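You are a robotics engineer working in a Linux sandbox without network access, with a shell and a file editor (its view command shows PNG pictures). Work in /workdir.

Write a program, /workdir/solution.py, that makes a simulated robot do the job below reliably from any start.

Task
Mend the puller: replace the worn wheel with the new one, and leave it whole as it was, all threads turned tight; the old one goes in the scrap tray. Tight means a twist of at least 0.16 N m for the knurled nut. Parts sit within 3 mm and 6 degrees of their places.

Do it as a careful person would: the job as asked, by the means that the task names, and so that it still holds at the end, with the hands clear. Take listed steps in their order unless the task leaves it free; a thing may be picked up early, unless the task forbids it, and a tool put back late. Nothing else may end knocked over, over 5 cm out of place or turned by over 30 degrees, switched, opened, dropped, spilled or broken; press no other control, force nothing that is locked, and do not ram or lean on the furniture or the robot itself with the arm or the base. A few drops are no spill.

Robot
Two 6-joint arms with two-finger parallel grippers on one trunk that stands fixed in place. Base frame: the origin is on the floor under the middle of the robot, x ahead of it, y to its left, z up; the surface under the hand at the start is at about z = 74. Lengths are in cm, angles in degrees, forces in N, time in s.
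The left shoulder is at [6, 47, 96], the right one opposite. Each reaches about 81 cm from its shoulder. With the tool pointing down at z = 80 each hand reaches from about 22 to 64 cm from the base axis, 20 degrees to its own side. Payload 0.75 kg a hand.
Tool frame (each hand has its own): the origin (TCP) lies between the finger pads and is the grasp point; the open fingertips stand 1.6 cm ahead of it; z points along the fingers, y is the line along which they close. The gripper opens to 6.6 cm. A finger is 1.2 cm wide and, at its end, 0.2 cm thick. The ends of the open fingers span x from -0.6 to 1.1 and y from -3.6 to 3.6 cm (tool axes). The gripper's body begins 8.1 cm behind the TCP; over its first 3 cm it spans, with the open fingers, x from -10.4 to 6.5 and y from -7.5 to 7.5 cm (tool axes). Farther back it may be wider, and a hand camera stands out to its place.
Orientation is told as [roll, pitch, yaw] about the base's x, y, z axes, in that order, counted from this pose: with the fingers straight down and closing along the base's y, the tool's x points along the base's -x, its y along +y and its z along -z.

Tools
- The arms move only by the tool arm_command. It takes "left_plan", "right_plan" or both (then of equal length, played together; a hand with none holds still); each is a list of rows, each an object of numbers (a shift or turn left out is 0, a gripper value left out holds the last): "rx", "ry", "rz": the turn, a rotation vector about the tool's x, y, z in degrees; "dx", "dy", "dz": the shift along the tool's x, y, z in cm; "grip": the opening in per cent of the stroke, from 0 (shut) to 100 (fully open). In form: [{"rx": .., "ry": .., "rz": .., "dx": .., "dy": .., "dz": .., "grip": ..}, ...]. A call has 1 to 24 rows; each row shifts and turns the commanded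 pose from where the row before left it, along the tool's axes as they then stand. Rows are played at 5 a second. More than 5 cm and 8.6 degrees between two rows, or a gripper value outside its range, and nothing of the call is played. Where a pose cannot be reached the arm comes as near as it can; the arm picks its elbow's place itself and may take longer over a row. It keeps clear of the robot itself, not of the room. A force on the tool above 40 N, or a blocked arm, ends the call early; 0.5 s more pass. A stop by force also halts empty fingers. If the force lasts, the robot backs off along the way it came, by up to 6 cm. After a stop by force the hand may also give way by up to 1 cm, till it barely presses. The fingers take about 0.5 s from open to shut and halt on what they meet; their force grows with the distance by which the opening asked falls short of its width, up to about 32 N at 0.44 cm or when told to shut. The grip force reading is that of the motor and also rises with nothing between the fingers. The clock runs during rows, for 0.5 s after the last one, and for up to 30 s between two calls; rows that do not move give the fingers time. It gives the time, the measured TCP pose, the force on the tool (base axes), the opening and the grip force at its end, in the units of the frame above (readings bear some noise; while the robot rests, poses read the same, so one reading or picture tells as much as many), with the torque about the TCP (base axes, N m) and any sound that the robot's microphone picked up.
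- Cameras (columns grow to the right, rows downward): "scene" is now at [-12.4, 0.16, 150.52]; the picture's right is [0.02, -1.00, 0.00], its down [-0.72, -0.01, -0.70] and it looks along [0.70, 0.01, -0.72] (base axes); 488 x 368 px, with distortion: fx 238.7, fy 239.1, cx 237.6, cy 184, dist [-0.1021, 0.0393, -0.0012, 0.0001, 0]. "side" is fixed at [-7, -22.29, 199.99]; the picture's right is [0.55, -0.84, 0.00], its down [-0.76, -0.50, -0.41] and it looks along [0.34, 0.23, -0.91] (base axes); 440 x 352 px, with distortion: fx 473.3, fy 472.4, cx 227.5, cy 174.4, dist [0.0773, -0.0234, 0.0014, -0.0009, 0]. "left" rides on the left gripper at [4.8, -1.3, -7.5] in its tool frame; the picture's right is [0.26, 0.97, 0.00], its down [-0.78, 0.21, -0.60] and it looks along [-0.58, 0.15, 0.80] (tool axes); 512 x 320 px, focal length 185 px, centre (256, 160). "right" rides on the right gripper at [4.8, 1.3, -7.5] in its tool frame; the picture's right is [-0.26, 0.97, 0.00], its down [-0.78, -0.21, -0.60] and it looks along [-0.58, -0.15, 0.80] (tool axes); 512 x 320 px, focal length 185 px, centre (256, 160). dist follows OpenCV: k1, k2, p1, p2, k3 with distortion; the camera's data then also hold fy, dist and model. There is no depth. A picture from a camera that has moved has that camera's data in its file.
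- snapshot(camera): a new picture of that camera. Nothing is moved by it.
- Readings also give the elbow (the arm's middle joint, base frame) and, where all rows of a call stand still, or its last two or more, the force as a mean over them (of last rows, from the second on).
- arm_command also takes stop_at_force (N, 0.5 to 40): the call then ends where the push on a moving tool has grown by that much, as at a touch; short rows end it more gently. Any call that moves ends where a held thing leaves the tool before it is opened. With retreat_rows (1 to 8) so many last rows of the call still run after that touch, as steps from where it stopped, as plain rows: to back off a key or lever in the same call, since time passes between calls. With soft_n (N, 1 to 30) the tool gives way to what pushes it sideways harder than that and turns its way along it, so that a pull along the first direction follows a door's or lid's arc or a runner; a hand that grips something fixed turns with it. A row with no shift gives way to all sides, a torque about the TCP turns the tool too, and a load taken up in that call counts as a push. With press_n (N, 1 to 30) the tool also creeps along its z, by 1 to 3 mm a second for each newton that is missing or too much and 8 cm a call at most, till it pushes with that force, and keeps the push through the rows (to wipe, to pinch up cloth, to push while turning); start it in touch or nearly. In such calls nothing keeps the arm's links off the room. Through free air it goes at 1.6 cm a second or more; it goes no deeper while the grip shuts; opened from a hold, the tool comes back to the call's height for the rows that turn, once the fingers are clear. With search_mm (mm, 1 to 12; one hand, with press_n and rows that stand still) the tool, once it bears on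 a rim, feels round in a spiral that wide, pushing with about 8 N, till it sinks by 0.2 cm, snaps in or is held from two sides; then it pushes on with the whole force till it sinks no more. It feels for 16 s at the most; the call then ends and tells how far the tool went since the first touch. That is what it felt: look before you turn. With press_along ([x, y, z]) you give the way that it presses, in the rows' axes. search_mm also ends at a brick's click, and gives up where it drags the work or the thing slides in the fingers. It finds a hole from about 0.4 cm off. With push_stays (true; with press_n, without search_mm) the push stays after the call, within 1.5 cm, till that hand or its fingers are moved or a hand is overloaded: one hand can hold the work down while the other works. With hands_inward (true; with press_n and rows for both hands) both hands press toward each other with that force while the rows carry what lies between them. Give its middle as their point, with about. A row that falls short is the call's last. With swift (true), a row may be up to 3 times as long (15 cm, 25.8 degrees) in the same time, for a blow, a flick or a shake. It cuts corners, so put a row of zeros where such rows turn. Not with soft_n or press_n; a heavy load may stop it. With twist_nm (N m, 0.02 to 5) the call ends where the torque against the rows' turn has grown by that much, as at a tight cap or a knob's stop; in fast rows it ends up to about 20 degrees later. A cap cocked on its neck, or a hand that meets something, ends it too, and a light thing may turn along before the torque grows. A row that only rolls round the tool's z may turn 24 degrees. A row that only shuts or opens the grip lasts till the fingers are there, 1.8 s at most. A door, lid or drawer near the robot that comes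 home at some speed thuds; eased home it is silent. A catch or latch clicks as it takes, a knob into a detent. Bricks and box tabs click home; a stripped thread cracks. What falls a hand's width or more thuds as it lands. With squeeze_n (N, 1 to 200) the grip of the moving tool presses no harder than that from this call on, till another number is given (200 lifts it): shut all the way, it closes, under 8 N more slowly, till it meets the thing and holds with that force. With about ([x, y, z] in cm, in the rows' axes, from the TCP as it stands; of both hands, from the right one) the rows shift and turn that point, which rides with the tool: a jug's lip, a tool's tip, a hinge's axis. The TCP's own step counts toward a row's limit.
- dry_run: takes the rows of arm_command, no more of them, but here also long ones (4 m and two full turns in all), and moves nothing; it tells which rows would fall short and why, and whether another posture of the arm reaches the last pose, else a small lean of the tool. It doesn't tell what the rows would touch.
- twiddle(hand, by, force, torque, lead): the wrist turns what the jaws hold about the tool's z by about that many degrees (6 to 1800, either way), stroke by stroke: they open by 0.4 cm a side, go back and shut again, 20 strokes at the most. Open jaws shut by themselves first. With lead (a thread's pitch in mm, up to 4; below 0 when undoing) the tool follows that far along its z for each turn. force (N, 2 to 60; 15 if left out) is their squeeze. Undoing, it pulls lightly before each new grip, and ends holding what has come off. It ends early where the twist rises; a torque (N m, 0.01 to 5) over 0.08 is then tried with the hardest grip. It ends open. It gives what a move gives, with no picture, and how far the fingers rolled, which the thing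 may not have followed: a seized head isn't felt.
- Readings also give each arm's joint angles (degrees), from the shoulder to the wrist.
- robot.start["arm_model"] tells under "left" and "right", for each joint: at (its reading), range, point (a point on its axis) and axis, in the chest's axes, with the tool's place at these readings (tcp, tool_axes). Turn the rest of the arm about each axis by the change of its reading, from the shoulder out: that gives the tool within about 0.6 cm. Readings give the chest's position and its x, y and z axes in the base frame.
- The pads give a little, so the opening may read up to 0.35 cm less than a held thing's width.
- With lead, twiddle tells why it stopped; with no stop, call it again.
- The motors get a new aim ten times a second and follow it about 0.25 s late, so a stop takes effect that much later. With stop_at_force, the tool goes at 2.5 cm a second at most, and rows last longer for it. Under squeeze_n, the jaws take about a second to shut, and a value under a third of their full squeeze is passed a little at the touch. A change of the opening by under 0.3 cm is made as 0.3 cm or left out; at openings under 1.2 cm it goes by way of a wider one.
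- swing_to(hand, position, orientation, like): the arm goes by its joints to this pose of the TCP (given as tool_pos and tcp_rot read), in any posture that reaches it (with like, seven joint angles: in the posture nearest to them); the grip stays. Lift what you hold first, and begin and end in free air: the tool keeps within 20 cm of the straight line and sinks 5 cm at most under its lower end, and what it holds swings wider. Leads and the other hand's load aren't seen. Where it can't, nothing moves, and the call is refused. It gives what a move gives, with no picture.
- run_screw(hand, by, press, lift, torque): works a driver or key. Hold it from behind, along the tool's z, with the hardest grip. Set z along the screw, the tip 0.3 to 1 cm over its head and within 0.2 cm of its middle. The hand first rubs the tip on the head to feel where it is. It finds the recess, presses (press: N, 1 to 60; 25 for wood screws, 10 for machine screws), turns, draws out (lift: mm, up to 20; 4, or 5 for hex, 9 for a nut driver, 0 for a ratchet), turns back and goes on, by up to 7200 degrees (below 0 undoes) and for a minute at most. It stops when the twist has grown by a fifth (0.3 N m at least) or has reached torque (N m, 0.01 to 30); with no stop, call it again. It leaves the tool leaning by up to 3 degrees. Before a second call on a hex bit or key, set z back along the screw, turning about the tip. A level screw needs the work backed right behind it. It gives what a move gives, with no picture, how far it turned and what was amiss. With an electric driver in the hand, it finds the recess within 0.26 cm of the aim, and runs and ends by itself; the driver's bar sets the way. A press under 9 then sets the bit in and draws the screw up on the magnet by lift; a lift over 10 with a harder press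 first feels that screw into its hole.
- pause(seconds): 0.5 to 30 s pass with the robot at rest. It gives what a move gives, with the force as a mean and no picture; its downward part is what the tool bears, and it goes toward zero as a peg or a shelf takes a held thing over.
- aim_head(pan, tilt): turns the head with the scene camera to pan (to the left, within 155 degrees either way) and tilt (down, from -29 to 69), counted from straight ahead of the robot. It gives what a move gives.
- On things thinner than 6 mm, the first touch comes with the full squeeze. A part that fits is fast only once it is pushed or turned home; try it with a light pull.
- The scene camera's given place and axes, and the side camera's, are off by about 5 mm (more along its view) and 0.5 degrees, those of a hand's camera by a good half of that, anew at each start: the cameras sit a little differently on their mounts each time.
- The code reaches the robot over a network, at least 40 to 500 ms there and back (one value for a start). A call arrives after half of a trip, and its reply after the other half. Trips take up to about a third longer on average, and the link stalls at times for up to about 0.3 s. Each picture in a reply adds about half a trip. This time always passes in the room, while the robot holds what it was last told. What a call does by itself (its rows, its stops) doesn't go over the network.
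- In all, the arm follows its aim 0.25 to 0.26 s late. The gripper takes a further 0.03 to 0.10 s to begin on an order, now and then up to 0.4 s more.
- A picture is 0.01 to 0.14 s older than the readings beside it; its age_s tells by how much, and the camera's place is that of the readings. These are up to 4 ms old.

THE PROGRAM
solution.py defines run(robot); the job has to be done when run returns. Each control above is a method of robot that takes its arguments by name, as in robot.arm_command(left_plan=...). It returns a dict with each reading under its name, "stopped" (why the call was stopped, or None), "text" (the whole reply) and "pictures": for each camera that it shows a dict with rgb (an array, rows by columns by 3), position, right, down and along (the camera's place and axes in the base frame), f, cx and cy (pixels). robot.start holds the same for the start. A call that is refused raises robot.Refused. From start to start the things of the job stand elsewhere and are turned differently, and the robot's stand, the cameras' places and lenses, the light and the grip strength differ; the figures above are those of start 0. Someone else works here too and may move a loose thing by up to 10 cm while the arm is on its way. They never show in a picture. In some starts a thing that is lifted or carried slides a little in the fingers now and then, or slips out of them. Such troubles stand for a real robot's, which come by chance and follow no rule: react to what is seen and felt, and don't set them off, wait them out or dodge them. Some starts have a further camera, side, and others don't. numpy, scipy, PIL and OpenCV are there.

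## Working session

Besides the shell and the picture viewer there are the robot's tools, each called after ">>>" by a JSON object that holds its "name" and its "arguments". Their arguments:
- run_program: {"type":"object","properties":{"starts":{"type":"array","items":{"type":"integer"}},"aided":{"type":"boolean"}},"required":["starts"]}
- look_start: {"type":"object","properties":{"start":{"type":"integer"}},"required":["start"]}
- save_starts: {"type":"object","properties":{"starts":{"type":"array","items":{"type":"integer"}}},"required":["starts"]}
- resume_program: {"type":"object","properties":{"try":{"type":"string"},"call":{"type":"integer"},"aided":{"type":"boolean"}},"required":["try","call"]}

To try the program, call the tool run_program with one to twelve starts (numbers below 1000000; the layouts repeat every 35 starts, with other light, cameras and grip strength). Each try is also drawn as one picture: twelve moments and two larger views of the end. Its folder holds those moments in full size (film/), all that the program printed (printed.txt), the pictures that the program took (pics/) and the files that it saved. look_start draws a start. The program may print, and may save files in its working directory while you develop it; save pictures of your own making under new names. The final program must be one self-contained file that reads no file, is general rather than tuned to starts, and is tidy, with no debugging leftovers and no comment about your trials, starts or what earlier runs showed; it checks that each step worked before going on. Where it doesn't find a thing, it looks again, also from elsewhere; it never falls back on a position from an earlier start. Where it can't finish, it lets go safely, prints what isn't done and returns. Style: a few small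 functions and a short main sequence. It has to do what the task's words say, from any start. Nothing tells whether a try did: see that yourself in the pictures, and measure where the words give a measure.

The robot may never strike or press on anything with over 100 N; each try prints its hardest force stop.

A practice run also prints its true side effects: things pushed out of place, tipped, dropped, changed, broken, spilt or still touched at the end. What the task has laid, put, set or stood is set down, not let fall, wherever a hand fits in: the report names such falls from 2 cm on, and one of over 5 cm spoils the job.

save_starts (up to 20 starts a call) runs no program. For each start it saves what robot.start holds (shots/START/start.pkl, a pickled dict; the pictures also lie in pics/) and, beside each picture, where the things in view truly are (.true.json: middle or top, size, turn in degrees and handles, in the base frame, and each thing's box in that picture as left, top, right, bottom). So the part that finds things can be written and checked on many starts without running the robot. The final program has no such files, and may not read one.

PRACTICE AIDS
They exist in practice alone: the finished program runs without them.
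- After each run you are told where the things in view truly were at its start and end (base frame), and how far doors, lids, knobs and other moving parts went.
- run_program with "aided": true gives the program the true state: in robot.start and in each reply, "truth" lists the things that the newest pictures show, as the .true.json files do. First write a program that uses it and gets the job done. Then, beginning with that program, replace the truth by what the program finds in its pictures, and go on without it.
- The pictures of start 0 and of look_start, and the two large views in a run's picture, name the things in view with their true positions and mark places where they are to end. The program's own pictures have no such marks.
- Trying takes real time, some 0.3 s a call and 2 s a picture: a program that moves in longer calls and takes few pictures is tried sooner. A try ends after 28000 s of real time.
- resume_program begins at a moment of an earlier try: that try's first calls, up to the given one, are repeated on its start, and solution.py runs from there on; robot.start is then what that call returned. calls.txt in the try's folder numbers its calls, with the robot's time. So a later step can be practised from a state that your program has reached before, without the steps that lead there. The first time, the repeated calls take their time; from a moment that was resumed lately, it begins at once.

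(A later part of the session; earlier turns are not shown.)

```bash
cd /workdir && sed -n 420,900p dev/main.py
```

```text
    x, _, share = fit(picture, placed, lambda eye: part_edges(name, eye), doubt, search)
    return nudged(pose, x), share


def fit_resting(picture, name, pose):
    """As fit_part, for a part that rests on its side or on a face, flat or propped up on something."""
    if abs(pose[2, 2]) < 0.5:
        return fit_part(picture, name, pose, (0.1, 0.5, 0.5, 10, 0.5), 1.3)
    flat, share = fit_part(picture, name, pose, (0.5, 0.5, 0.1, 0.5, 0.5), 1.3)
    propped, better = fit_part(picture, name, raised(pose, 0.3), (0.5, 0.5, 0.3, 12, 12), 1.3)
    return (propped, better - 0.1) if better - 0.1 > share else (flat, share)


def fit_posture(picture, name, foot, on_side=False):
    """As fit_resting, in whichever posture fits best.

    An upturned nut shows the upright one's edges too, but not the other way round, so a close call means upturned.
    """
    fits = [fit_resting(picture, name, pose) for pose in postures(name, foot, on_side)]
    return max(fits, key=lambda found: found[1] + 0.1 * (found[0][2, 2] < -0.5))


# ---------------------------------------------------------------- an arm

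class Arm:
    """An arm whose true pose is its read pose plus errors (joint offsets, a shift) learnt from its camera."""

    PLAY = np.array([0.12, 0.52, 0.36, 0.12, 0.18, 0.12])
    DOUBT = np.diag(np.square([1.5, 1, 1.5, 2, 2, 4, 1.5, 1.5, 0.7]))

    def __init__(self, robot, side):
        self.robot, self.side, self.sign = robot, side, 1 if side == 'left' else -1
        model = robot.start['arm_model'][side]
        chest = frame(robot.start['chest position'], np.array(robot.start['chest axes']).T)
        self.used = [i for i, axis in enumerate(model['axis']) if norm(axis) > 0.5]
        self.q0 = np.array(model['at'])[self.used]
        self.points = apply(chest, np.array(model['point'])[self.used])
        self.axes = np.array(model['axis'])[self.used] @ chest[:3, :3].T
        self.axes /= norm(self.axes, axis=1)[:, None]
        self.home = chest @ frame(model['tcp'], axes_of(model['tool_axes']))
        s = self.sign
        self.mount = frame((4.83, -1.275 * s, -7.44), axes_of(
            [(0.2598 * s, 0.9657, 0.0029 * s), (-0.7746, 0.2101 * s, -0.5966), (-0.5767, 0.1528 * s, 0.8026)]))
        self.error, self.doubt = np.zeros(9), self.DOUBT
        self.slack, self.calibrated = np.zeros(6), False
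        self.held, self.load, self.askew, self.fumbles = None, None, False, 0
        self.lean, self.troubles = 0, []
        self.note(robot.start)
        self.q_seen = self.q

    @property
    def shoulder(self):
        return self.points[1] + self.error[6:]

    def forward(self, q):
        T, points, axes = np.eye(4), [], []
        for point, axis, R in zip(self.points, self.axes, turn(self.axes * (q - self.q0)[:, None])):
            points.append(apply(T, point))
            axes.append(T[:3, :3] @ axis)
            T = T @ frame(point - R @ point, R)
        T = T @ self.home
        return T, np.c_[np.radians(np.cross(axes, T[:3, 3] - np.array(points))), axes].T

    def solve(self, goal, q):
        for _ in range(20):
            T, J = self.forward(q)
            miss = way(T, goal)
            if abs(miss).max() < 2e-3:
                break
            q = q + np.clip(np.linalg.solve(J.T @ J + 1e-5 * np.eye(6), J.T @ miss), -10, 10)
        return q

    def note(self, reply):
        def read(what):
            return np.array(reply[f'{self.side}_{what}'])
        self.q = self.solve(frame(read('tool_pos'), tool_axes(read('tcp_rot'))), read('joint angles')[self.used])
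        self.width, self.force, self.torque = float(read('width')), read('ft_force'), read('torque')

    def roll_angle(self, q):
        """How far the last joint has turned the hand about the tool's z."""
        return q[5] * np.sign(self.axes[5] @ self.home[:3, 2])

    def pose(self, change=0):
        error = self.error + change
        return frame(error[6:]) @ self.forward(self.q + error[:6])[0]

    def aimed(self, place, lean=0, swing=0):
        """The tool at a place, its fingers leaning away from the shoulder and its camera on the near side."""
        dx, dy = place[:2] - self.shoulder[:2]
        return frame(place, tool_axes([0, -lean, np.degrees(np.arctan2(dy, dx)) + swing]))

    def span(self, pose):
        return norm(apply(pose, WRIST) - self.shoulder)

    def within_reach(self, pose):
        """The pose, leaned as far as is needed to bring the wrist within the arm's reach."""
        axis = np.cross(apply(pose, WRIST) - pose[:3, 3], self.shoulder - pose[:3, 3])
        poses = (frame(pose[:3, 3], turn(a * axis / norm(axis)) @ pose[:3, :3]) for a in np.arange(0, 40, 0.5))
        return next((T for T in poses if self.span(T) < REACH + 0.2), pose)

    def send(self, rows, **options):
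        """Play rows; tells whether all were played."""
        for k in range(0, len(rows), 24):
            reply = self.robot.arm_command(**{self.side + '_plan': rows[k:k + 24]}, **options)
            self.note(reply)
            if self.held and self.width < 2 * SHAPES[self.held].body[2] - 0.8:
                name, self.held = self.held, None
                raise Setback(f'the {name} slipped out of the fingers')
            if reply['stopped'] or 'out of reach' in reply['text']:
                self.slack = np.zeros(6)
                return False
        return True

    def move(self, *goals, step=2.5, allowance=1.0, **options):
        """Go straight through these poses, aiming each joint beyond its goal by what its friction holds back."""
        start, q, slack, rows = self.pose(), self.q, self.slack, []
        aim = q + slack
        for goal in map(self.within_reach, goals):
            leg = way(start, goal)
            n = int(max(np.ceil(norm(leg[:3]) / step), np.ceil(norm(leg[3:]) / 6), 1))
            for f in np.arange(1, n + 1) / n:
                via = frame(start[:3, 3] + f * leg[:3] - self.error[6:], turn(f * leg[3:]) @ start[:3, :3])
                change = self.solve(via, q + self.error[:6]) - self.error[:6] - q
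                q, slack = q + change, np.clip(slack + 10 * self.PLAY * change, -self.PLAY, self.PLAY)
                last, aim = aim, q + self.slack + allowance * (slack - self.slack)
                rows += rows_between(self.forward(last)[0], self.forward(aim)[0])
            start = goal
        before = self.q
        if not self.send(rows + [{'dx': 0.0}], **options):
            return False
        self.slack = np.where(abs(self.q - before) > 0.25, slack, np.clip(aim - self.q, -self.PLAY, self.PLAY))
        return True

    def go(self, *goals, **options):
        if not self.move(*goals, **options):
            raise Setback(f'the {self.side} arm was held up on its way')

    def settle(self, goal):
        """Go slowly to a pose; while the hand rests too far off it, aim again with less allowance for friction."""
        for allowance in (1, 0.85, 0.5, 0.35, 0.35, 0.35):
            self.go(goal, step=0.5, allowance=allowance)
            if abs(way(self.pose(), goal)[:3]).max() < 0.28:
                break

    def relax(self):
        """Take back most of the allowance for friction, so that the hand does not push at what it grips."""
        before, self.slack = self.slack, 0.3 * self.slack
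        self.send(rows_between(self.forward(self.q + before)[0], self.forward(self.q + self.slack)[0]))

    def travel(self, goal):
        """Go to a pose by way of a height that clears the shaft."""
        ends = [raised(T, max(TRAVEL - T[2, 3], 0)) for T in (self.pose(), goal)]
        if abs(self.solve(goal, self.q)[5]) > 170:
            ends.insert(1, rolled(ends[0], -self.roll_angle(self.q)))
        self.go(*ends, goal, step=3.5)

    def rest(self):
        here = self.pose()
        self.go(raised(here, max(TRAVEL - here[2, 3], 0)), self.aimed(here[:3, 3] * (1, 1, 0) + (0, 0, TABLE + 27), 35),
                self.aimed(np.array([28, 33 * self.sign, TABLE + 36]), 25), step=4)

    def grip(self, opening, squeeze=FIRM):
        self.send([{'grip': min(100 * opening / STROKE, 100.0)}, {'dx': 0.0}], squeeze_n=squeeze)

    def roll_to(self, angle, step=23.0, **options):
        """Turn the hand about its own axis, following the thread; tells whether it got there."""
        by = angle - self.roll_angle(self.q)
        n = int(abs(by) / step) + 1
        return self.send([{'rz': by / n, 'dz': PITCH * by / 360 / n}] * n + [{'dx': 0.0}], **options)

    def push(self, force, rows, roll=0):
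        """Creep along the fingers, or back with a force below 0, up to that force."""
        self.send([{'rz': roll / rows}] * rows, press_n=abs(force), press_along=[0, 0, 1 if force > 0 else -1])
        self.slack = np.zeros(6)

    def snapshot(self):
        picture = Picture(self.robot.snapshot(camera=self.side)['pictures'][self.side])
        picture.pose = self.pose() @ self.mount
        return picture

    def look(self):
        """A picture with the fingers and the load masked; measures on the way how the load sits in the hand."""
        picture, hulls = self.snapshot(), finger_hulls(self.width)
        if self.held:
            kept, share = fit_part(picture, self.held, self.pose() @ self.load, (0.15, 0.15, 0.05, 1, 1), 0.5)
            slid, better = fit_part(picture, self.held, self.pose() @ self.load, (0.4, 0.4, 0.4, 6, 6), 1.2)
            self.askew = max(share, better) < 0.53
            if not self.askew:
                self.load = inv(self.pose()) @ (slid if better > share + 0.035 else kept)
            hulls.append(apply(self.load, outline(self.held, 0.1)))
        for hull in hulls:
            picture.hide(apply(inv(self.mount), hull))
        return picture

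    def find_camera(self):
        """Measure from the open fingers' edges how the camera sits on the hand; tells whether that worked."""
        def placed(x):
            return inv(nudged(self.mount, x))
        doubt = np.diag(np.square([0.3, 0.3, 0.4, 0.25, 0.25, 0.25]))
        x, _, share = fit(self.snapshot(), placed, lambda eye: finger_edges(self.width), doubt, 18)
        if share > 0.8:
            self.mount = nudged(self.mount, x)
        return share > 0.8

    def sight(self, bench, search=8):
        """Correct the arm's errors from a picture of the puller; gives the picture, or None if it did not fit."""
        picture = self.look()
        doubt = self.doubt + np.diag(np.square(np.r_[0.06 + 0.02 * abs(self.q - self.q_seen), [0.04] * 3]))
        x, doubt, share = fit_puller(picture, lambda x: inv(self.pose(x) @ self.mount) @ bench.puller,
                                     dict(zip(bench.stack, SEATS[:4] + [bench.nut_height])), doubt, search)
        if share < 0.64:
            self.doubt = self.doubt + 0.1 * self.DOUBT
            return None
        self.error, self.doubt, self.q_seen = self.error + x, doubt, self.q
        picture.pose = self.pose() @ self.mount
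        return picture


# ---------------------------------------------------------------- the bench

class Bench:
    """Where everything is: the puller and its stack, the tray, the loose parts, the free wood and the obstacles."""

    def __init__(self, robot):
        self.robot, self.loose, self.working, self.nut_height = robot, {}, None, SEATS[4]
        self.arms = [Arm(robot, 'left'), Arm(robot, 'right')]
        self.stack = ['worn wheel', 'sleeve', 'wheel', 'pulley', 'nut']
        for picture in self.views():
            if self.survey(picture):
                return
        raise Stuck('the puller, the tray or the new wheel is not to be seen')

    def snapshot(self):
        return Picture(self.robot.snapshot(camera='scene')['pictures']['scene'])

    def views(self):
        yield self.snapshot()
        for pan, tilt in ((0, 55), (25, 52), (-25, 52)):
            self.robot.aim_head(pan=pan, tilt=tilt)
            yield self.snapshot()

    def survey(self, picture):
        area = grid((45, 0, TABLE), 54, 1)[25:85]
        rough, _ = match(picture, PULLER_SWATCHES, area, range(-90, 91, 15))
        yaws = rotvec(rough)[2] + np.arange(-12, 13, 2)
        rough, score = match(picture, PULLER_SWATCHES, grid(rough[:3, 3], 2, 0.25), yaws)
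        x, _, _ = fit(picture, lambda x: inv(picture.pose) @ nudged(rough, x), plate_edges,
                      np.diag(np.square([0.5, 0.5, 0.01, 0.01, 0.01, 5])))
        self.puller = nudged(rough, x)
        self.axis = self.puller[:3, 3]
        self.tray = self.spot_tray(picture, self.axis, 36)
        spare = self.spot_part(picture, 'new wheel', self.axis, 36)
        if score < 0.5 or self.tray is None or spare is None:
            return False
        self.loose['new wheel'] = spare
        near_side = (picture.pose[:3, 3] - self.axis) * (1, 1, 0)
        treads = [self.axis + 2.7 * near_side / norm(near_side) + ring(0.4, SEATS[k] + 1) for k in (0, 2)]
        if np.argmax(picture.share('brown', np.array(treads))) == 1:
            self.stack[0], self.stack[2] = self.stack[2], self.stack[0]
        self.chart(picture)
        return True

    @staticmethod
    def spot_tray(picture, near, reach):
        rough, _ = match(picture, TRAY_SWATCHES, grid(near, reach, 1), range(0, 90, 15))
        pose, score = match(picture, TRAY_SWATCHES, grid(rough[:3, 3], 2, 0.25), range(0, 90, 5))
        return pose if score > 0.5 else None

    def tray_off(self, picture, place):
        """How far from a place a picture shows the tray."""
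        tray = self.spot_tray(picture, place, 12)
        return np.inf if tray is None else norm((tray[:3, 3] - place)[:2])

    def spot_part(self, picture, name, near, reach, rejected=(), on_side=False):
        """Where a loose part stands, or lies on its side, by its colours and not behind the puller; or None."""
        places, offset = grid((*near[:2], TABLE), reach, 0.4).reshape(-1, 3), 1.5 * UP - self.axis
        column = [(0, (*SEATS, TIP)[len(self.stack)], 2.8), (0, TIP, 1.1)]
        places = in_sight(places + offset, picture.pose[:3, 3] - self.axis, column, -0.5) - offset
        taken = [place for other, place in self.loose.items() if other != name] + [self.axis, *rejected]
        places = places[norm(places[:, None] - taken, axis=2).min(1) > SHAPES[name].body[2] + 0.4]
        pose, score = match(picture, part_swatches(name, on_side), places) if len(places) else (None, 0)
        return pose[:3, 3] if score > 0.35 else None

    def chart(self, picture):
        """Map the free wood; whatever else covers the bench and is not known counts as a tall obstacle."""
        cells = grid(self.axis, 45, 0.5)
        wood = ndimage.binary_opening(ndimage.binary_closing(picture.has('wood', cells)[0]), iterations=2)
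        patches, _ = ndimage.label(wood)
        sizes = np.bincount(patches[wood])
        bench, large = patches == sizes.argmax(), wood & (sizes[patches] > 200)
        for corners in (apply(self.puller, np.vstack([square(7.2, 0), ring(3, TIP + 1)])),
                        apply(self.tray, np.vstack([square(7.2, 0), square(7.2, 3)])),
                        self.loose['new wheel'] + np.vstack([ring(4, 0), ring(4, 2.2)])):
            picture.hide(apply(inv(picture.pose), corners))
        seen = picture.has('wood', cells)[1] & (cells[..., 0] > 24)
        depth, side, _ = apply(inv(self.puller), cells).transpose(2, 0, 1)
        on_top = (depth > depth[bench].min() + 2) & (side > side[large].min() + 3) & (side < side[large].max() - 3)
        self.foreign = cells[ndimage.binary_erosion(seen & ~wood)]
        other = ndimage.binary_opening(seen & on_top & ~wood, iterations=2)
        inside = 0.5 * ndimage.distance_transform_edt(other)
        self.tall = np.vstack([cells[(inside > a) & (inside <= a + 0.5)][::3] + z * UP for a, z in ((0, 5), (1, 18))])
        room = 0.5 * ndimage.distance_transform_edt(bench)[::3, ::3]
        self.spots, self.room = cells[::3, ::3][room > 3.4], room[room > 3.4]

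    def plausible(self, picture, name, pose):
        """Tells whether the colours in and round a fitted outline are those of that part at rest on the bench.

        Where the chart has no free wood, the picture has to show it all round the part.
        """
        shape, centre = SHAPES[name], middle(name, pose)
        if abs(pose[2, 2]) < 0.5 and any(norm((place - centre)[:2]) < SHAPES[other].body[2] + 0.5
                                         for other, place in self.loose.items() if other != name):
            return False
        inside = np.vstack([centre + f * (apply(pose, outline(name)) - centre) for f in (0.55, 0.8)])
        own = picture.has(' '.join(colour for _, colour in shape.face), inside)[0] & ~picture.has('plate', inside)[0]
        free = picture.share('wood red plate', centre + ring(shape.body[2] + 2.5, 0, 24))
        uncharted = (norm(self.foreign - self.ground(centre), axis=1) < 0.5).any()
        return own.mean() > 0.45 and free > (0.85 if uncharted else 0.35)

    def in_tray(self, place):
        return abs(apply(inv(self.tray), place)[:2]).max() < 4.5

    def ground(self, place):
        """The point of the bench, the tray's floor or the puller's plate that lies under a place."""
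        on_plate = abs(apply(inv(self.puller), place)[:2]).max() < 6.2
        return np.r_[place[:2], TABLE + 0.8 * on_plate + TRAY_FLOOR * self.in_tray(place)]

    def seat(self, level):
        return self.axis + SEATS[level] * UP

    def columns(self, but, shaft):
        """The obstacles as upright columns (x, y, top, radius), without one part, and maybe without the shaft."""
        groups = [(self.tall, 0.3), (STAND, 3), (apply(self.puller, square(5.5, 0.8, 8)), 0.5),
                  (apply(self.tray, square(5.8, 3, 10)), 0.3)]
        groups += [([place + 2.4 * UP], SHAPES[name].body[2]) for name, place in self.loose.items() if name != but]
        groups += [([self.axis + (TIP + 0.3) * UP], 2.8)] * shaft
        return np.vstack([np.c_[points, np.full(len(points), radius)] for points, radius in groups])


# ---------------------------------------------------------------- choosing an arm and a grasp

Plan = namedtuple('Plan', 'cost arm lean swing foot end')


def grasp_pose(arm, foot, lean, swing):
    """The hand round a part that stands on foot, with the fingertips half a centimetre over that."""
    axes, a = arm.aimed(foot, lean, swing)[:3, :3], np.radians(lean)
    return frame(foot + (0.5 + 0.82 * np.cos(a) + 0.6 * abs(np.sin(a))) * UP - axes @ PAD, axes)


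def strain(arm, pose, columns):
    """A cost for a pose that stretches the arm, strains its wrist, is near an obstacle or has failed before."""
    if arm.span(pose) > REACH:
        return 1000
    wrist, span = apply(pose, WRIST) - arm.shoulder, arm.span(raised(pose, max(TRAVEL - pose[2, 3], 0)))
    pitch = np.arcsin(wrist[2] / norm(wrist)) - np.arccos(norm(wrist) / 60.6)
    forearm = np.r_[np.cos(pitch) * wrist[:2] / norm(wrist[:2]), np.sin(pitch)]
    hinge = np.cross(forearm, pose[:3, 2])
    bend, roll = np.degrees(np.arccos([forearm @ pose[:3, 2], hinge @ pose[:3, 1] / (norm(hinge) + 1e-9)]))
    posture = 0.4 * max(span - 56, 0) ** 2 + 0.03 * max(35 - bend, 0) ** 2 + 0.03 * max(roll - 125, 0) ** 2
    balls = np.vstack([np.c_[apply(pose, HAND[:, :3]), HAND[:, 3]], np.r_[arm.shoulder + wrist - 9 * forearm, 5.5]])
    aside = np.maximum(norm(balls[:, None, :2] - columns[:, :2], axis=2) - columns[:, 3], 0)
    gaps = np.hypot(aside, np.maximum(balls[:, None, 2] - columns[:, 2], 0)).min(1) - balls[:, 3]
    crowding = (2 * np.maximum(np.minimum(0.7 * balls[:, 3], 2.5) - gaps, 0) ** 2 + 30 * np.maximum(-gaps, 0)).sum()
    failures = sum(norm(way(T, pose)[:3]) < 15 and norm(way(T, pose)[3:]) < 20 for T in arm.troubles)
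    return posture + crowding + 3 * failures ** 3


def best_grasp(arm, bench, name, feet, lean):
    """The cheapest (cost, swing, foot, pose) for a part at one of these feet, which come with costs of their own."""
    on_shaft = norm(feet[0][0][:2] - bench.axis[:2]) < 1
    columns, options = bench.columns(name, not on_shaft), []
    for foot, extra in feet:
        for swing in range(-90, 91, 15) if len(feet) == 1 else (-40, 0, 40):
            pose = grasp_pose(arm, foot, lean, swing)
            palm_on_tip = on_shaft and apply(inv(pose), bench.axis + TIP * UP)[2] < -7.1
            cost = extra + strain(arm, pose, columns) + (swing / 45) ** 2 + 1000 * palm_on_tip
            options.append((cost, swing, foot, pose))
    return min(options, key=lambda option: option[0])


def nut_hand(bench):
    """The nut is turned by the nearer arm, with the least lean that its reach allows."""
    arm, foot = bench.arms[int(bench.axis[1] < 0)], bench.axis + THREAD_START * UP
    return arm, next((lean for lean in range(15) if arm.span(grasp_pose(arm, foot, lean, 0)) < REACH), 15)


def plan(bench, name, source, targets, hands, limit=500):
    """The (arm, lean) that serves best at both ends of a part's way; None if none takes it up under the limit."""
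    plans = []
    for arm, lean in hands:
        cost, swing = best_grasp(arm, bench, name, [(source, 0)], lean)[:2] if source is not None else (0, 0)
        if cost < limit:
            more, _, foot, end = best_grasp(arm, bench, name, targets, lean)
            cost += more + 3 * (arm is not bench.working) + (lean / 20) ** 2
            plans.append(Plan(cost, arm, lean, swing, foot, end))
    return min((option for option in plans if option.cost < 500), key=lambda option: option.cost, default=None)


def parking(bench, name):
    """Free spots on the bench, each with a cost: near the puller, with wood all round, apart from other parts."""
    others = [place for other, place in bench.loose.items() if other != name] + [bench.axis]
    apart = norm(bench.spots[:, None] - others, axis=2).min(1)
    away = norm(bench.spots - bench.axis, axis=1)
    cost = 0.2 * away + 1.5 * np.maximum(5.5 - bench.room, 0) ** 2 + np.maximum(9 - apart, 0) ** 2
    if name == 'nut':
        cost += np.maximum(norm((bench.spots - nut_hand(bench)[0].shoulder)[:, :2], axis=1) - 52, 0) ** 2
    good = np.flatnonzero((apart > 6) & (away < 27))
    if len(good) < 2:
        raise Stuck(f'there is no room to lay the {name} down')
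    return [(bench.spots[k], cost[k]) for k in good[np.argsort(cost[good])][:100:2]]


# ---------------------------------------------------------------- handling

def viewpoints(arm, place):
    """Poses from which the hand's camera sees a place from several sides."""
    lean = np.clip(3 * (norm((place - arm.shoulder)[:2]) - 57), 12, 35)
    for more, swing in ((0, 0), (3, 35), (3, -35), (8, 15), (8, -15), (15, 0)):
        yield arm.aimed(place + 8 * UP, lean + more, swing) @ frame((3, 0, -15.5))


def call_up(arm, bench):
    """Make this the working arm; the first time, it finds its camera and its errors from views of the puller."""
    if bench.working is not arm:
        (bench.working or bench.arms[arm.sign > 0]).rest()
        bench.working = arm
    if arm.calibrated:
        return
    camera_found, views = False, 0
    for tries, pose in enumerate(viewpoints(arm, bench.axis)):
        arm.travel(pose)
        camera_found = camera_found or arm.find_camera()
        views += bool((camera_found or tries > 2) and arm.sight(bench, 14 if views else 33))
        if views == 3:
            break
    if not views:
        raise Stuck(f'the {arm.side} hand does not see the puller')
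    arm.calibrated = True


def stand_off(pose):
    """The hand drawn back along its fingers till it clears the shaft."""
    return backed(pose, np.clip((TRAVEL - 2 - pose[2, 3]) / -pose[2, 2], 3, 16))


def carrying(arm, foot, planned):
    """The hand's pose, near the planned one, that holds the load upright on this foot."""
    axes = planned[:3, :3] @ arm.load[:3, :3]
    return frame(foot, turn(np.degrees(np.cross(axes[:, 2], UP))) @ axes) @ inv(arm.load)


def height_on_shaft(picture, bench, name, seat, above=0.0):
    """How high the foot of a part on the shaft is, or None if the picture does not show it on or over its seat.

    Fewer of its edges will do where its face shows a colour that the shaft does not have.
    """
    guess, (radius, colour) = frame(bench.axis + (seat + above) * UP), SHAPES[name].face[0]
    fits = [fit_part(picture, name, guess, (0.06, 0.06, 0.5, 1, 1), reach) for reach in (0, 0.7)]
    for pose, share in sorted(fits, key=lambda found: -found[1]):
        face = apply(pose, ring(radius, SHAPES[name].height, 24))
        coloured = colour != 'steel' and picture.share(colour, face) > 0.45
        if share > (0.5 if coloured else 0.64) and pose[2, 3] - TABLE > seat - 0.45:
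            return pose[2, 3] - TABLE
    return None


def check_seated(arm, bench):
    """Draw the open hand back and see that the stack's top part sits in its place."""
    name, seat = bench.stack[-1], SEATS[len(bench.stack) - 1]
    arm.go(stand_off(arm.pose()), stand_off(arm.pose()) @ frame((2.5, 0, 0)), step=1.5)
    picture = arm.sight(bench)
    height = picture and height_on_shaft(picture, bench, name, seat)
    if not height or height > seat + 0.45:
        raise Setback(f'the {name} is not seen in its place')


def locate(arm, bench, name, reach):
    """Find a loose part with the hand's camera near where it was last seen; tells whether it stands there upright."""
    picture, rejected = arm.look(), []
    for within in (2, reach, reach, reach):
```

```bash
cd /workdir && sed -n 900,1360p dev/main.py
```

```text
    for within in (2, reach, reach, reach):
        rough = bench.spot_part(picture, name, bench.loose[name], within, rejected)
        if rough is not None:
            pose, share = fit_posture(picture, name, bench.ground(rough))
            if share > 0.55 if within == 2 else share > 0.65 and bench.plausible(picture, name, pose):
                bench.loose[name] = bench.ground(pose[:3, 3])
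                return pose[2, 2] > 0
            rejected += [rough] * (within > 2)
    return False


def close_on(arm, name, pose, squeeze=FIRM):
    arm.grip(0, squeeze)
    if abs(arm.width + 0.1 - 2 * SHAPES[name].body[2]) > 0.35:
        raise Setback(f'the fingers did not close on the {name}')
    arm.held, arm.load, arm.askew, arm.fumbles = name, inv(arm.pose()) @ pose, False, 0
    arm.load[1, 3] -= middle(name, arm.load)[1]


def let_go(arm):
    arm.held = None
    arm.grip(STROKE)


def reach_stack(arm, bench, grasp):
    arm.travel(stand_off(grasp))
    if not arm.sight(bench):
        raise Setback('the stack does not look as it should')
    arm.go(backed(grasp, 2.5))
    arm.sight(bench, 0)
    arm.go(backed(grasp, 1), step=1)
    arm.settle(grasp)


def slide(arm, bench, planned, z, lag):
    """Move the load along the shaft to a height; if it lags so far, a twist to and fro frees it. Gives its lag."""
    goal = carrying(arm, bench.axis + z * UP, planned)
    arm.go(goal, step=0.6)
    if abs(way(arm.pose(), goal)[2]) > lag:
        arm.go(*(frame(bench.axis, turn(a * UP)) @ frame(-bench.axis) @ arm.pose() for a in (8, -8, 0)))
    return abs(way(arm.pose(), goal)[2])


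def take_off(arm, bench, name, lean, swing):
    """Slide the top part off the shaft, held so lightly that it can right itself instead of jamming."""
    foot = bench.seat(len(bench.stack) - 1)
    grasp = grasp_pose(arm, foot, lean, swing)
    reach_stack(arm, bench, grasp)
    close_on(arm, name, frame(foot), GENTLE)
    if not any(slide(arm, bench, grasp, foot[2] - TABLE + 1.5, 1.0) < 1.0 for _ in range(4)):
        raise Setback(f'the {name} sticks on the shaft')
    bench.stack.pop()
    arm.go(carrying(arm, bench.axis + (TIP + 2) * UP, grasp), step=1.5)
    arm.grip(0)


def seize(arm, bench, name, pose, grasp):
    arm.go(backed(grasp, 1.5), step=1)
    arm.settle(grasp)
    close_on(arm, name, pose)
    del bench.loose[name]
    arm.go(raised(arm.pose(), 3), step=1)


def release(arm, bench):
    """Let the load go where it touches down, and draw the hand back."""
    if arm.force[2] > 10:
        arm.move(raised(arm.pose(), 0.2))
    bench.loose[arm.held] = bench.ground(middle(arm.held, arm.pose() @ arm.load))
    let_go(arm)
    arm.go(backed(arm.pose(), 7), step=1.5)


def pick_up(arm, bench, name, lean, swing):
    def grasp():
        return grasp_pose(arm, bench.loose[name], lean, swing)
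    planned = bench.loose[name]
    for go, back, reach in ((arm.travel, 11, 12), (arm.go, 4, 2)):
        go(backed(grasp(), back))
        if not locate(arm, bench, name, reach) or norm(bench.loose[name] - planned) > 2.5:
            raise Setback(f'the {name} is not where it was')
    seize(arm, bench, name, frame(bench.loose[name]), grasp())


def lay_down(arm, bench, foot, planned):
    name = arm.held
    arm.travel(carrying(arm, foot + 4.5 * UP, planned))
    picture = arm.look()
    if name == 'worn wheel' and bench.tray_off(picture, foot) > 2.8 and bench.tray_off(bench.snapshot(), foot) > 1.5:
        raise Setback('the tray is not where it was')
    arm.go(carrying(arm, foot + 1.2 * UP, planned), step=1.2)
    arm.move(carrying(arm, foot - 0.15 * UP, planned), step=0.5)
    if (arm.pose() @ arm.load)[2, 3] > foot[2] + 1:
        bench.room[norm(bench.spots - foot, axis=1) < 6] = 0
        raise Setback(f'something lies where the {name} was to go')
    release(arm, bench)
    if not locate(arm, bench, name, 3):
        raise Setback(f'the {name} is not seen where it was laid')


def line_up(arm, bench, planned):
    """Bring the load just over the shaft's tip; gives the hand's pose for any height of the load."""
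    def at(z):
        return carrying(arm, bench.axis + z * UP, planned)
    arm.travel(backed(at(5.5), 12 / -planned[2, 2]) @ frame((2.5, 0, 0)))
    if not arm.sight(bench):
        raise Setback('the stack does not look as it should')
    arm.go(at(TIP + 2.5))
    arm.sight(bench)
    if arm.askew:
        raise Setback(f'the {arm.held} sits askew in the fingers')
    arm.go(at(TIP + 1.3), step=0.6)
    arm.settle(at(TIP + 0.45))
    return at


def put_on(arm, bench, planned):
    name, seat = arm.held, SEATS[len(bench.stack)]
    line_up(arm, bench, planned)
    arm.grip(0, GENTLE - 2)
    for z in [z for z in (12.7, 11.4, 10.4, 9.2) if z > seat + 1.3] + [seat + 1, seat - 0.2]:
        if not any(slide(arm, bench, planned, z, 0.35 + 0.3 * (z < seat)) < 0.7 for _ in range(3)):
            raise Setback(f'the {name} does not slide down the shaft')
    let_go(arm)
    bench.stack.append(name)
    check_seated(arm, bench)


# ---------------------------------------------------------------- the nut

def nut_follows(arm, by):
    """Pull at the held nut while turning it a little; tells whether it comes along.

    A short way may be the fingers sliding on it: only a loose nut then goes back under a push.
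    """
    before = arm.pose()
    arm.push(-7, 16, by)
    after = arm.pose()
    moved = norm(way(before, after)[:3])
    if 0.35 < moved < 1.2:
        arm.push(4, 8)
        return way(after, arm.pose())[2] < -0.25
    return moved >= 1.2


def regrip_nut(arm, bench, lean, height, roll):
    """Open, roll the hand back to this side of its range, and grip the nut again."""
    let_go(arm)
    arm.roll_to(roll)
    arm.settle(rolled(grasp_pose(arm, bench.axis + max(height - 0.15, SEATS[4]) * UP, lean, 0), roll))
    arm.relax()
    close_on(arm, 'nut', frame(bench.axis + height * UP))


def unscrew(arm, bench, lean):
    """Turn the nut off in strokes; ends holding it over the shaft."""
    reach_stack(arm, bench, grasp_pose(arm, bench.axis + bench.nut_height * UP, lean, 0))
    for _ in range(14):
        regrip_nut(arm, bench, lean, bench.nut_height, SWEEP / 2)
        arm.roll_to(15 - SWEEP / 2)
        bench.nut_height = min(bench.nut_height + PITCH * SWEEP / 360, THREAD_START)
        if nut_follows(arm, -15):
            arm.go(raised(arm.pose(), max(TRAVEL - arm.pose()[2, 3], 0.5)), step=1)
            bench.stack.pop()
            arm.roll_to(0)
            return
    let_go(arm)
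    raise Stuck('the nut does not come off')


def start_nut(arm, bench, planned):
    """Press the nut onto the thread and turn it a little; it is let go only once it withstands a pull."""
    at = line_up(arm, bench, planned)
    arm.go(at(THREAD_START + 0.1), step=0.3)
    arm.push(6, 12)
    arm.roll_to(SWEEP / 2 - 15, press_n=5)
    if nut_follows(arm, 15):
        raise Setback('the nut did not catch the thread')
    bench.stack.append('nut')
    bench.nut_height = THREAD_START - PITCH / 2


def twist_tight(arm):
    """Turn on by small steps; tells whether the twist got to its mark."""
    for _ in range(12):
        if arm.roll_angle(arm.q) > 169:
            break
        arm.send([{'rz': 3.0}, {'dx': 0.0}])
        if -arm.torque @ arm.pose()[:3, 2] > TIGHT:
            return True
    return False


def tighten(arm, bench, lean):
    """Turn the nut down in strokes, till it withstands the twist in two grips running.

    A grip that binds can feign that twist, so it takes four while the count of turns says that the nut is not down.
    """
    withstood = 0
    for stroke in range(18):
        regrip_nut(arm, bench, lean, SEATS[4] + 0.25, -SWEEP / 2)
        if stroke == 0:
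            arm.push(6, 6)
        if withstood and twist_tight(arm):
            withstood += 1
        else:
            withstood = int(not arm.roll_to(SWEEP / 2, step=13.7, twist_nm=0.2) and twist_tight(arm))
        bench.nut_height = max(bench.nut_height - PITCH * (arm.roll_angle(arm.q) + SWEEP / 2) / 360, SEATS[4])
        if withstood >= (2 if bench.nut_height < SEATS[4] + 0.2 else 4):
            let_go(arm)
            arm.roll_to(0)
            bench.nut_height = SEATS[4]
            return check_seated(arm, bench)
    let_go(arm)
    raise Stuck('the nut does not get tight')


# ---------------------------------------------------------------- the steps of the job

def hands_for(bench, name):
    """The (arm, lean) with which a part can be handled at the shaft; with no name, all of them."""
    return [nut_hand(bench)] if name == 'nut' else [(arm, lean) for arm in bench.arms for lean in range(0, 41, 10)]


def fetch(bench, name, targets, hands, limit=500):
    """Get a part into a hand, from wherever it is; gives the plan for its way on, or None if there is none."""
    if bench.working and bench.working.held:
        return plan(bench, name, None, targets, [(bench.working, bench.working.lean)])
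    stacked = name in bench.stack
    how = plan(bench, name, bench.seat(len(bench.stack) - 1) if stacked else bench.loose[name], targets, hands, limit)
    if how:
        call_up(how.arm, bench)
        how.arm.lean = how.lean
        if stacked and name == 'nut':
            unscrew(how.arm, bench, how.lean)
        else:
            (take_off if stacked else pick_up)(how.arm, bench, name, how.lean, how.swing)
    return how


def set_aside(bench, name, spots, hands):
    how = fetch(bench, name, spots, hands)
    if how is None:
        raise Stuck(f'the {name} or a place for it is out of reach')
    lay_down(how.arm, bench, how.foot, how.end)


def remove(bench, name):
    """Take a part off the stack: the worn wheel goes in the tray, any other on a free spot of the bench."""
    if name == 'nut' and name in bench.stack:
        call_up(nut_hand(bench)[0], bench)
    if name == 'worn wheel' and not (name in bench.loose and bench.in_tray(bench.loose[name])):
        set_aside(bench, name, [(bench.ground(bench.tray[:3, 3]), 0)], hands_for(bench, name))
    elif name not in bench.loose:
        set_aside(bench, name, parking(bench, name), hands_for(bench, name))


def shift(bench, name, seat):
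    """Move a part that lies or is held awkwardly to a spot from where a hand can bring it to its seat."""
    how = plan(bench, name, None, seat, hands_for(bench, name))
    if how is None:
        raise Stuck(f'the place of the {name} is out of reach')
    spots = [(spot, cost + best_grasp(how.arm, bench, name, [(spot, 0)], how.lean)[0])
             for spot, cost in parking(bench, name)]
    set_aside(bench, name, spots, hands_for(bench, None))


def install(bench, name):
    """Put a part on the stack; the nut is turned tight."""
    arm, lean = nut_hand(bench)
    if name not in bench.stack:
        seat = [(bench.seat(len(bench.stack)), 0)]
        poor_grip = bench.working.held and (bench.working.askew or bench.working.fumbles > 1)
        how = None if poor_grip else fetch(bench, name, seat, hands_for(bench, name), 18)
        if how is None:
            shift(bench, name, seat)
            how = fetch(bench, name, seat, hands_for(bench, name))
        if how is None:
            raise Setback(f'the {name} cannot be brought to the shaft from where it lies')
        (start_nut if name == 'nut' else put_on)(how.arm, bench, how.end)
    elif name == 'nut':
        call_up(arm, bench)
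        reach_stack(arm, bench, grasp_pose(arm, bench.axis + bench.nut_height * UP, lean, 0))
    if name == 'nut':
        tighten(arm, bench, lean)


def on_shaft(arm, bench, name):
    """Look at the puller from up to three sides; tells whether this part is on top of its stack."""
    seat, views = SEATS[len(bench.stack)], 0
    for pose in viewpoints(arm, bench.axis):
        arm.travel(pose)
        picture = arm.sight(bench, 14)
        views += bool(picture)
        height = picture and not arm.held and height_on_shaft(picture, bench, name, seat, 0.5 * (name == 'nut'))
        if height and name == 'nut':
            bench.nut_height = height
        if height or views == (1 if arm.held else 3):
            break
    if not views:
        raise Stuck('the puller does not look as it should')
    return bool(height)


def discern(picture, bench, name, near, reach, rejected):
    """The pose of a part that rests in any posture near a place, or None."""
    best, best_share = None, 0.6
    for on_side in (False, True):
        tried = list(rejected)
        while len(tried) < len(rejected) + 5 - 2 * on_side:
            rough = bench.spot_part(picture, name, near, reach, tried, on_side)
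            if rough is None:
                break
            tried.append(rough)
            pose, share = fit_posture(picture, name, bench.ground(rough), on_side)
            if share - 0.04 * on_side > best_share and bench.plausible(picture, name, pose):
                best, best_share = pose, share - 0.04 * on_side
    return best


def glance(arm, view, bench, name, near, reach, rejected=()):
    """The pose of a part as seen from a viewpoint, or None; the hand goes there only if the viewpoint is clear."""
    if strain(arm, view, bench.columns(name, True)) < 40:
        call_up(arm, bench)
        arm.travel(view)
        return discern(arm.look(), bench, name, near, reach, rejected)


def close_view(bench, name, foot):
    """The arm and the pose that suit best for a close look at a part."""
    columns = bench.columns(name, True)
    views = [(abs(swing) / 45 + 3 * (arm is not bench.working), arm, backed(grasp_pose(arm, foot, lean, swing), 11))
             for arm, lean in hands_for(bench, None) for swing in (0, -45, 45)]
    return min(views, key=lambda view: view[0] + strain(*view[1:], columns))[1:]


def search(bench, name):
    """Look for a loose part round its last place, then all round the puller; gives its pose as seen from close by."""
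    for place in [bench.loose[name], *(bench.axis + ring(14, 0, 5))]:
        arm = min(bench.arms, key=lambda arm: norm(arm.shoulder - place) - 15 * (arm is bench.working))
        rejected = []
        for view in list(viewpoints(arm, place))[:3]:
            pose = glance(arm, view, bench, name, place, 18, rejected)
            if pose is not None:
                foot = bench.ground(middle(name, pose))
                pose = glance(*close_view(bench, name, foot), bench, name, foot, 3)
                if pose is not None:
                    bench.loose[name] = bench.ground(middle(name, pose))
                    return pose
                rejected.append(foot)
    raise Stuck(f'the {name} is not to be found')


def ways_to_turn(bench, name, pose):
    """The ways to turn a tumbled part towards upright, the further the better, as (cost, arm, grasp, end pose)."""
    foot, columns = middle(name, pose) - 1.2 * UP, bench.columns(name, True)
    foot[2] = max(foot[2], bench.ground(foot)[2])
    for arm in bench.arms:
        for lean, end_lean in ((-35, 45), (-5, 45), (15, -35), (30, -35), (45, -35)):
            cost, _, _, end = best_grasp(arm, bench, name, parking(bench, name), end_lean)
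            cost += 80 - abs(end_lean - lean)
            for swing in range(-110, 111, 2):
                grasp = grasp_pose(arm, foot, lean, swing)
                turned = end @ inv(grasp) @ pose
                if abs(grasp[:3, 1] @ pose[:3, 2]) < 0.02 and (name != 'nut' or turned[2, 2] > pose[2, 2] - 0.5):
                    lowered = raised(end, TABLE - apply(turned, outline(name))[:, 2].min())
                    yield cost + strain(arm, grasp, columns) + (swing / 45) ** 2, arm, grasp, lowered


def turn_up(bench, name, pose):
    """Take a tumbled part with the hand leaning one way, and set it down with the hand leaning the other."""
    cost, arm, grasp, end = min(ways_to_turn(bench, name, pose), key=lambda option: option[0])
    if cost > 200:
        raise Stuck(f'the {name} has fallen over where no hand can right it')
    call_up(arm, bench)
    hold = inv(pose) @ grasp
    for go, back in ((arm.travel, 11), (arm.go, 4)):
        go(backed(pose @ hold, back))
        pose, share = fit_resting(arm.look(), name, pose)
        if share < 0.5:
            raise Setback(f'the {name} is not where it was')
    seize(arm, bench, name, pose, pose @ hold)
    arm.travel(raised(end, 3))
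    arm.move(end, step=0.5)
    release(arm, bench)


def recover(bench, name):
    """After a setback: bring the hand clear and find out where the part and the tray are."""
    arm = bench.working
    arm.troubles.append(arm.pose())
    arm.fumbles += 1
    last = bench.ground(arm.pose()[:3, 3])
    if name in bench.stack:
        bench.stack.remove(name)
        arm.held = None
    if arm.held:
        arm.move(raised(arm.pose(), max(TRAVEL - arm.pose()[2, 3], 0)), step=1.5)
        arm.grip(0)
    else:
        let_go(arm)
        arm.move(stand_off(arm.pose()))
    if name not in bench.loose and on_shaft(arm, bench, name):
        bench.stack.append(name)
    elif not arm.held:
        bench.loose.setdefault(name, last)
        for _ in range(5):
            pose = search(bench, name)
            if pose[2, 2] > 0.8:
                break
            turn_up(bench, name, pose)
    if name == 'worn wheel':
        tray = bench.spot_tray(bench.snapshot(), bench.tray[:3, 3], 14)
        bench.tray = bench.tray if tray is None else tray


def persist(step, name, bench):
    """Do a step; after a setback, take stock and try it again."""
    for attempt in range(7):
        try:
            if attempt:
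                recover(bench, name)
            return step(bench, name)
        except Setback as setback:
            print(f'Setback: {setback}.')
    raise Stuck(f'the {name} could not be moved')


def withdraw(bench):
    """Set down whatever is still held and bring the hands clear."""
    arm = bench.working
    try:
        if arm.held:
            arm.move(raised(arm.pose(), max(TRAVEL - arm.pose()[2, 3], 0)), step=1.5)
            set_aside(bench, arm.held, parking(bench, arm.held), [])
        let_go(arm)
        arm.move(stand_off(arm.pose()))
        arm.rest()
    except (Setback, Stuck, bench.robot.Refused) as trouble:
        print(f'The hand could not be brought clear: {trouble}.')


def run(robot):
    try:
        bench = Bench(robot)
    except Stuck as trouble:
        return print(f'Nothing is done: {trouble}.')
    above = bench.stack[bench.stack.index('worn wheel') + 1:]
    steps = [(remove, name) for name in above[::-1] + ['worn wheel']]
    steps += [(install, name) for name in ['new wheel'] + above]
    try:
        while steps:
            persist(*steps[0], bench)
            del steps[0]
        print('The puller is mended and the worn wheel lies in the scrap tray.')
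    except (Stuck, robot.Refused) as trouble:
        print(f'Stopped: {trouble}. Not done:', ', '.join(f'{step.__name__} the {name}' for step, name in steps))
    if bench.working:
        withdraw(bench)
```

```bash
cd /workdir && cp dev/main.py dev/main_v51.py && cat dev/tail.py && cat mk.sh && cat dev/t91.py && cat dev/ed.py && cat dev/x4.py && ls runs | tail -20
```

```text
# ======== development logging
import pickle, traceback, functools
np.set_printoptions(precision=2, suppress=True, linewidth=200)
_F = open('log.txt', 'w'); _S = dict(n=0, clock=0, truth=None, axis=np.zeros(3), last={}); _P = []
def _log(*a): print('%3d %4.0f' % (_S['n'], _S['clock']), *a, file=_F, flush=True)
def _short(v):
    if isinstance(v, Arm): return v.side
    if isinstance(v, (Bench, Picture)): return ''
    if isinstance(v, np.ndarray): return str(v[:3, 3] if v.shape == (4, 4) else v)
    if isinstance(v, (tuple, list)): return '(' + ','.join(_short(x) for x in v[:6]) + ')' if len(v) < 8 else '[%d]' % len(v)
    if isinstance(v, float): return '%.2f' % v
    return str(v)
def _wrap(name, when):
    f = globals()[name]
    def g(*a, **k):
        if when == 'in': _log('==', name, *map(_short, a))
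        r = f(*a, **k)
        if when == 'out': _log('  ', name, *[x for x in a if isinstance(x, str)], '->', _short(r))
        return r
    globals()[name] = g
for _n in 'take_off unscrew pick_up lay_down put_on start_nut tighten recover search turn_up'.split(): _wrap(_n, 'in')
for _n in 'plan fit_part height_on_shaft discern'.split(): _wrap(_n, 'out')
_print = print
def print(*a, **k):
    if 'file' not in k: _log('PRINT', *a)
    _print(*a, **k)
_push = Arm.push
def _pu(self, f, n, *a):
    z = self.pose()[2, 3]; _push(self, f, n, *a); r = self.pose()[2, 3] - z; _log('   push', f, 'rose %.2f' % r, 'at', self.pose()[:3, 3] - _S['axis'], 'F', self.force); return r
Arm.push = _pu
_fit = fit
def fit(*a, **k):
    r = _fit(*a, **k)
    if len(r[0]) == 6 and a[3][2, 2] > 0.1 and a[3][5, 5] < 0.1: _log('   fit%d share %.2f' % (len(r[0]), r[2]), r[0])
    return r
_fp = fit_puller
def fit_puller(*a, **k):
    r = _fp(*a, **k); _log('   fit9 share %.2f' % r[2], r[0]); return r
_match = match
def match(*a, **k):
    r = _match(*a, **k); _log('   match %.2f' % r[1], r[0][:3, 3]); return r
_move = Arm.move
def _m(self, *g, **k):
    r = _move(self, *g, **k); w = way(g[-1], self.pose())
    _log('  ', self.side[0], 'move', g[-1][:3, 3] - _S['axis'], 'miss', w[:3], '%.1f' % norm(w[3:]), 'F', self.force, 'w %.2f' % self.width); return r
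Arm.move = _m
_snap = Arm.snapshot
def _s(self):
    p = _snap(self); _P.append(dict(n=_S['n'], data=_S['pic'], pose=self.pose(), mount=self.mount, width=self.width, held=self.held, load=self.load, truth=_S['truth'], stack=list(_S['bench'].stack), puller=_S['bench'].puller))
    if self.held: _log('   held est', (self.pose() @ self.load)[:3, 3] - _S['axis'], 'load', self.load[:3, 3])
    return p
Arm.snapshot = _s
_survey = Bench.survey
def _sv(self, p):
    r = _survey(self, p); _S['axis'] = self.axis; _S['bench'] = self; _log('survey', r, self.axis, self.loose, self.tray[:3, 3] if r else None); return r
Bench.survey = _sv
class _Robot:
    def __init__(s, r): s.r, s.start, s.Refused = r, r.start, r.Refused
    def __getattr__(s, name):
        def call(**k):
            if 'bench' in _S and hasattr(_S['bench'], 'spots'):
                b = _S['bench']
                _CK[_S['n']] = pickle.dumps(({x: v for x, v in b.__dict__.items() if x not in ('robot', 'arms', 'working')}, [{x: v for x, v in a.__dict__.items() if x != 'robot'} for a in b.arms], b.working and b.working.side, _S.get('c0')))
            r = getattr(s.r, name)(**k); _S['n'] += 1; _S['clock'] = r.get('clock', _S['clock'])
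            if name == 'snapshot':
                _S['pic'] = r['pictures'][k['camera']]; _S['truth'] = T = r.get('truth') or []
                out = []
                for t in T:
                    if t['name'] == 'knurled nut' and 'c0' not in _S: _S['c0'] = np.array(t['centre'][:2] + [74.])
                for t in T:
                    if 'centre' in t and any(w in t['name'] for w in ('wheel', 'nut', 'pulley', 'sleeve', 'tray')):
                        key = (t['name'], tuple(t['centre']), t['tilt'], t['yaw'] if 'nut' in t['name'] else 0)
                        if key not in _S['last']:
                            _S['last'][key] = 1; out.append('%s %s tilt %s yaw %s' % (t['name'], np.r_[t['centre'][:2], t['centre'][2] - t['size'][2] / 2] - _S.get('c0', 0), t['tilt'], t['yaw']))
                if out: _log('   TRUE', '; '.join(out))
            else:
                odd = [l[:170] for l in r['text'].split('\n') if any(w in l for w in ('stopped', 'out of reach', 'sound', 'heard', 'would'))]
                if odd: _log('   !!', odd)
                rows = k.get('left_plan') or k.get('right_plan') or [{}]; side = 'left' if 'left_plan' in k else 'right'
                if 'grip' in rows[0]: _log('   grip', round(rows[0]['grip']), r[side + '_width'], r[side + '_finger_force'])
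                elif 'rz' in rows[0] and 'dx' not in rows[0] and 'press_along' not in k: _log('   roll', round(sum(x.get('rz', 0) for x in rows)), r[side + '_torque'], r[side + '_ft_force'], 'j6', r[side + '_joint angles'][-1], 'z', r[side + '_tool_pos'][2])
            return r
        return call
_CK = {}
def _restore(robot, name, n):
    d, arms, working, c0 = pickle.loads(pickle.load(open('/workdir/runs/%s/ck.pkl' % name, 'rb'))[n])
    b = Bench.__new__(Bench); b.__dict__.update(d); b.robot = robot; b.arms = []
    for x in arms:
        a = Arm.__new__(Arm); a.__dict__.update(x); a.robot = robot; b.arms.append(a)
    b.working = next((a for a in b.arms if a.side == working), None)
    _S.update(n=n, bench=b, axis=b.axis)
    if c0 is not None: _S['c0'] = c0
    return b
_run = run
def run(robot):
    try: _run(_Robot(robot))
    except Exception: _log(traceback.format_exc()); print(traceback.format_exc().split('\n')[-2])
    for p in _P: p['data'] = {k: v for k, v in p['data'].items() if k != 'rgb'}
    pickle.dump(_P, open('log.pkl', 'wb')); pickle.dump(_CK, open('ck.pkl', 'wb'))
cd /workdir; cat dev/main.py dev/tail.py $1 > solution.py; python3 -m py_compile solution.py
from off import *
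from t83 import masked, NAMES
from t87 import foreign
import re, os, multiprocessing as mp
FC={}
def job(a):
    run,n,name,kind=a
    P={p['n']:p for p in load(run)}
    if n not in P or P[n]['held']: return None
    p=P[n]; q=masked(p)
    try: b=state(run,n)
    except KeyError: return None
    if not hasattr(b,'foreign'):
        if run not in FC: FC[run]=foreign(run)
        b.foreign=FC[run]
    T=p['pose']; near=T[:3,3]+T[:3,2]*(T[2,3]-TABLE-8)/-T[2,2]
    pose=discern(q,b,name,near,18,())
    tr=[np.array(t['centre']) for t in (p['truth'] or []) if t['name']==NAMES[name] and 'centre' in t and t['centre'][2]<77.5 and t['centre'][2]>74]
    if pose is None: return dict(run=run,n=n,name=name,kind=kind,pose=None)
    m=middle(name,pose)
    return dict(run=run,n=n,name=name,kind=kind,pose=pose,m=m,true=min([norm((t-m)[:2]) for t in tr],default=99))
if __name__=='__main__':
    jobs=[]
    for f in sorted(glob.glob('/workdir/runs/*/log.txt')):
        run=f.split('/')[-2]
        if int(run[:3])<35 or not os.path.exists(f.replace('log.txt','ck.pkl')): continue
        s=open(f).read()
        if 'TRUE' not in s: continue
        for m in re.finditer(r'^ *(\d+) +\d+ +discern ([a-z ]+) ->',s,re.M): jobs.append((run,int(m[1]),m[2],'search'))
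        if run[:3] in ('045','052','061'):
            ns=[p['n'] for p in load(run)][2:3]
            jobs+=[(run,n,name,'neg') for n in ns for name in ('pulley','nut','sleeve')]
    print(len(jobs),flush=True)
    with mp.Pool(2) as pool: R=[r for r in pool.map(job,jobs,8) if r]
    pickle.dump(R,open('t91.pkl','wb'))
class Ed:
    def __init__(s,f='/workdir/dev/main.py'): s.f=f; s.s=open(f).read()
    def __call__(s,a,b):
        assert s.s.count(a)==1,(s.s.count(a),a)
        s.s=s.s.replace(a,b); open(s.f,'w').write(s.s)
    def between(s,a,b,new):
        assert s.s.count(a)==1,(s.s.count(a),a)
        i=s.s.index(a); j=s.s.index(b,i+len(a)) if b else len(s.s)
        s.s=s.s[:i]+new+s.s[j:]; open(s.f,'w').write(s.s)

def _stress(robot, run, n, seed, names):
    bench = _restore(robot, run, n)
    if not hasattr(bench, 'foreign'): bench.foreign = np.load('/workdir/dev/foreign150.npy')
    rng = np.random.default_rng(seed)
    for name in names:
        if name not in bench.loose: continue
        try:
            def up(bench, name): return fetch(bench, name, parking(bench, name), hands_for(bench, None))
            how = persist(up, name, bench); arm = how.arm
            for _ in range(200):
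                spot = bench.axis + rng.uniform(3, 13) * (turn(rng.uniform(0, 360) * UP) @ (1, 0, 0))
                T = arm.aimed(spot + 19.5 * UP, np.clip(arm.lean + rng.uniform(-20, 20), -5, 50), rng.uniform(-40, 40))
                if spot[0] > 29 and norm(bench.tray[:3, 3] - spot) > 9 and norm(bench.foreign - spot, axis=1).min() > 7 and strain(arm, T, bench.columns(name, True)) < 5: break
            arm.travel(T)
            let_go(arm); _log('DROP', name, spot - _S['axis']); t0 = _S['clock']
            first = [1]
            def again(bench, name):
                if first: first.pop(); raise Setback('dropped')
                if not locate(bench.working, bench, name, 2): raise Setback('not upright')
            persist(again, name, bench)
            _log('RESULT ok', name, '%.0f s' % (_S['clock'] - t0))
        except (Stuck, Setback) as s:
            _log('RESULT FAIL', name, s); bench.loose.pop(name, None); names = [x for x in names if x != name]
            if bench.working.held: break
def _run(robot):
    _stress(robot, '061_start163', 156, 7, ['sleeve', 'nut', 'pulley', 'wheel', 'sleeve', 'nut', 'pulley', 'sleeve', 'nut', 'pulley', 'wheel', 'sleeve', 'nut', 'pulley', 'sleeve', 'nut'])
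055_start215
056_start150
057_start150
058_start150
059_start150
060_start150
061_start154
061_start155
061_start156
061_start157
061_start158
061_start159
061_start160
061_start161
061_start162
061_start163
061_start164
061_start165
062_start163
063_start163
```

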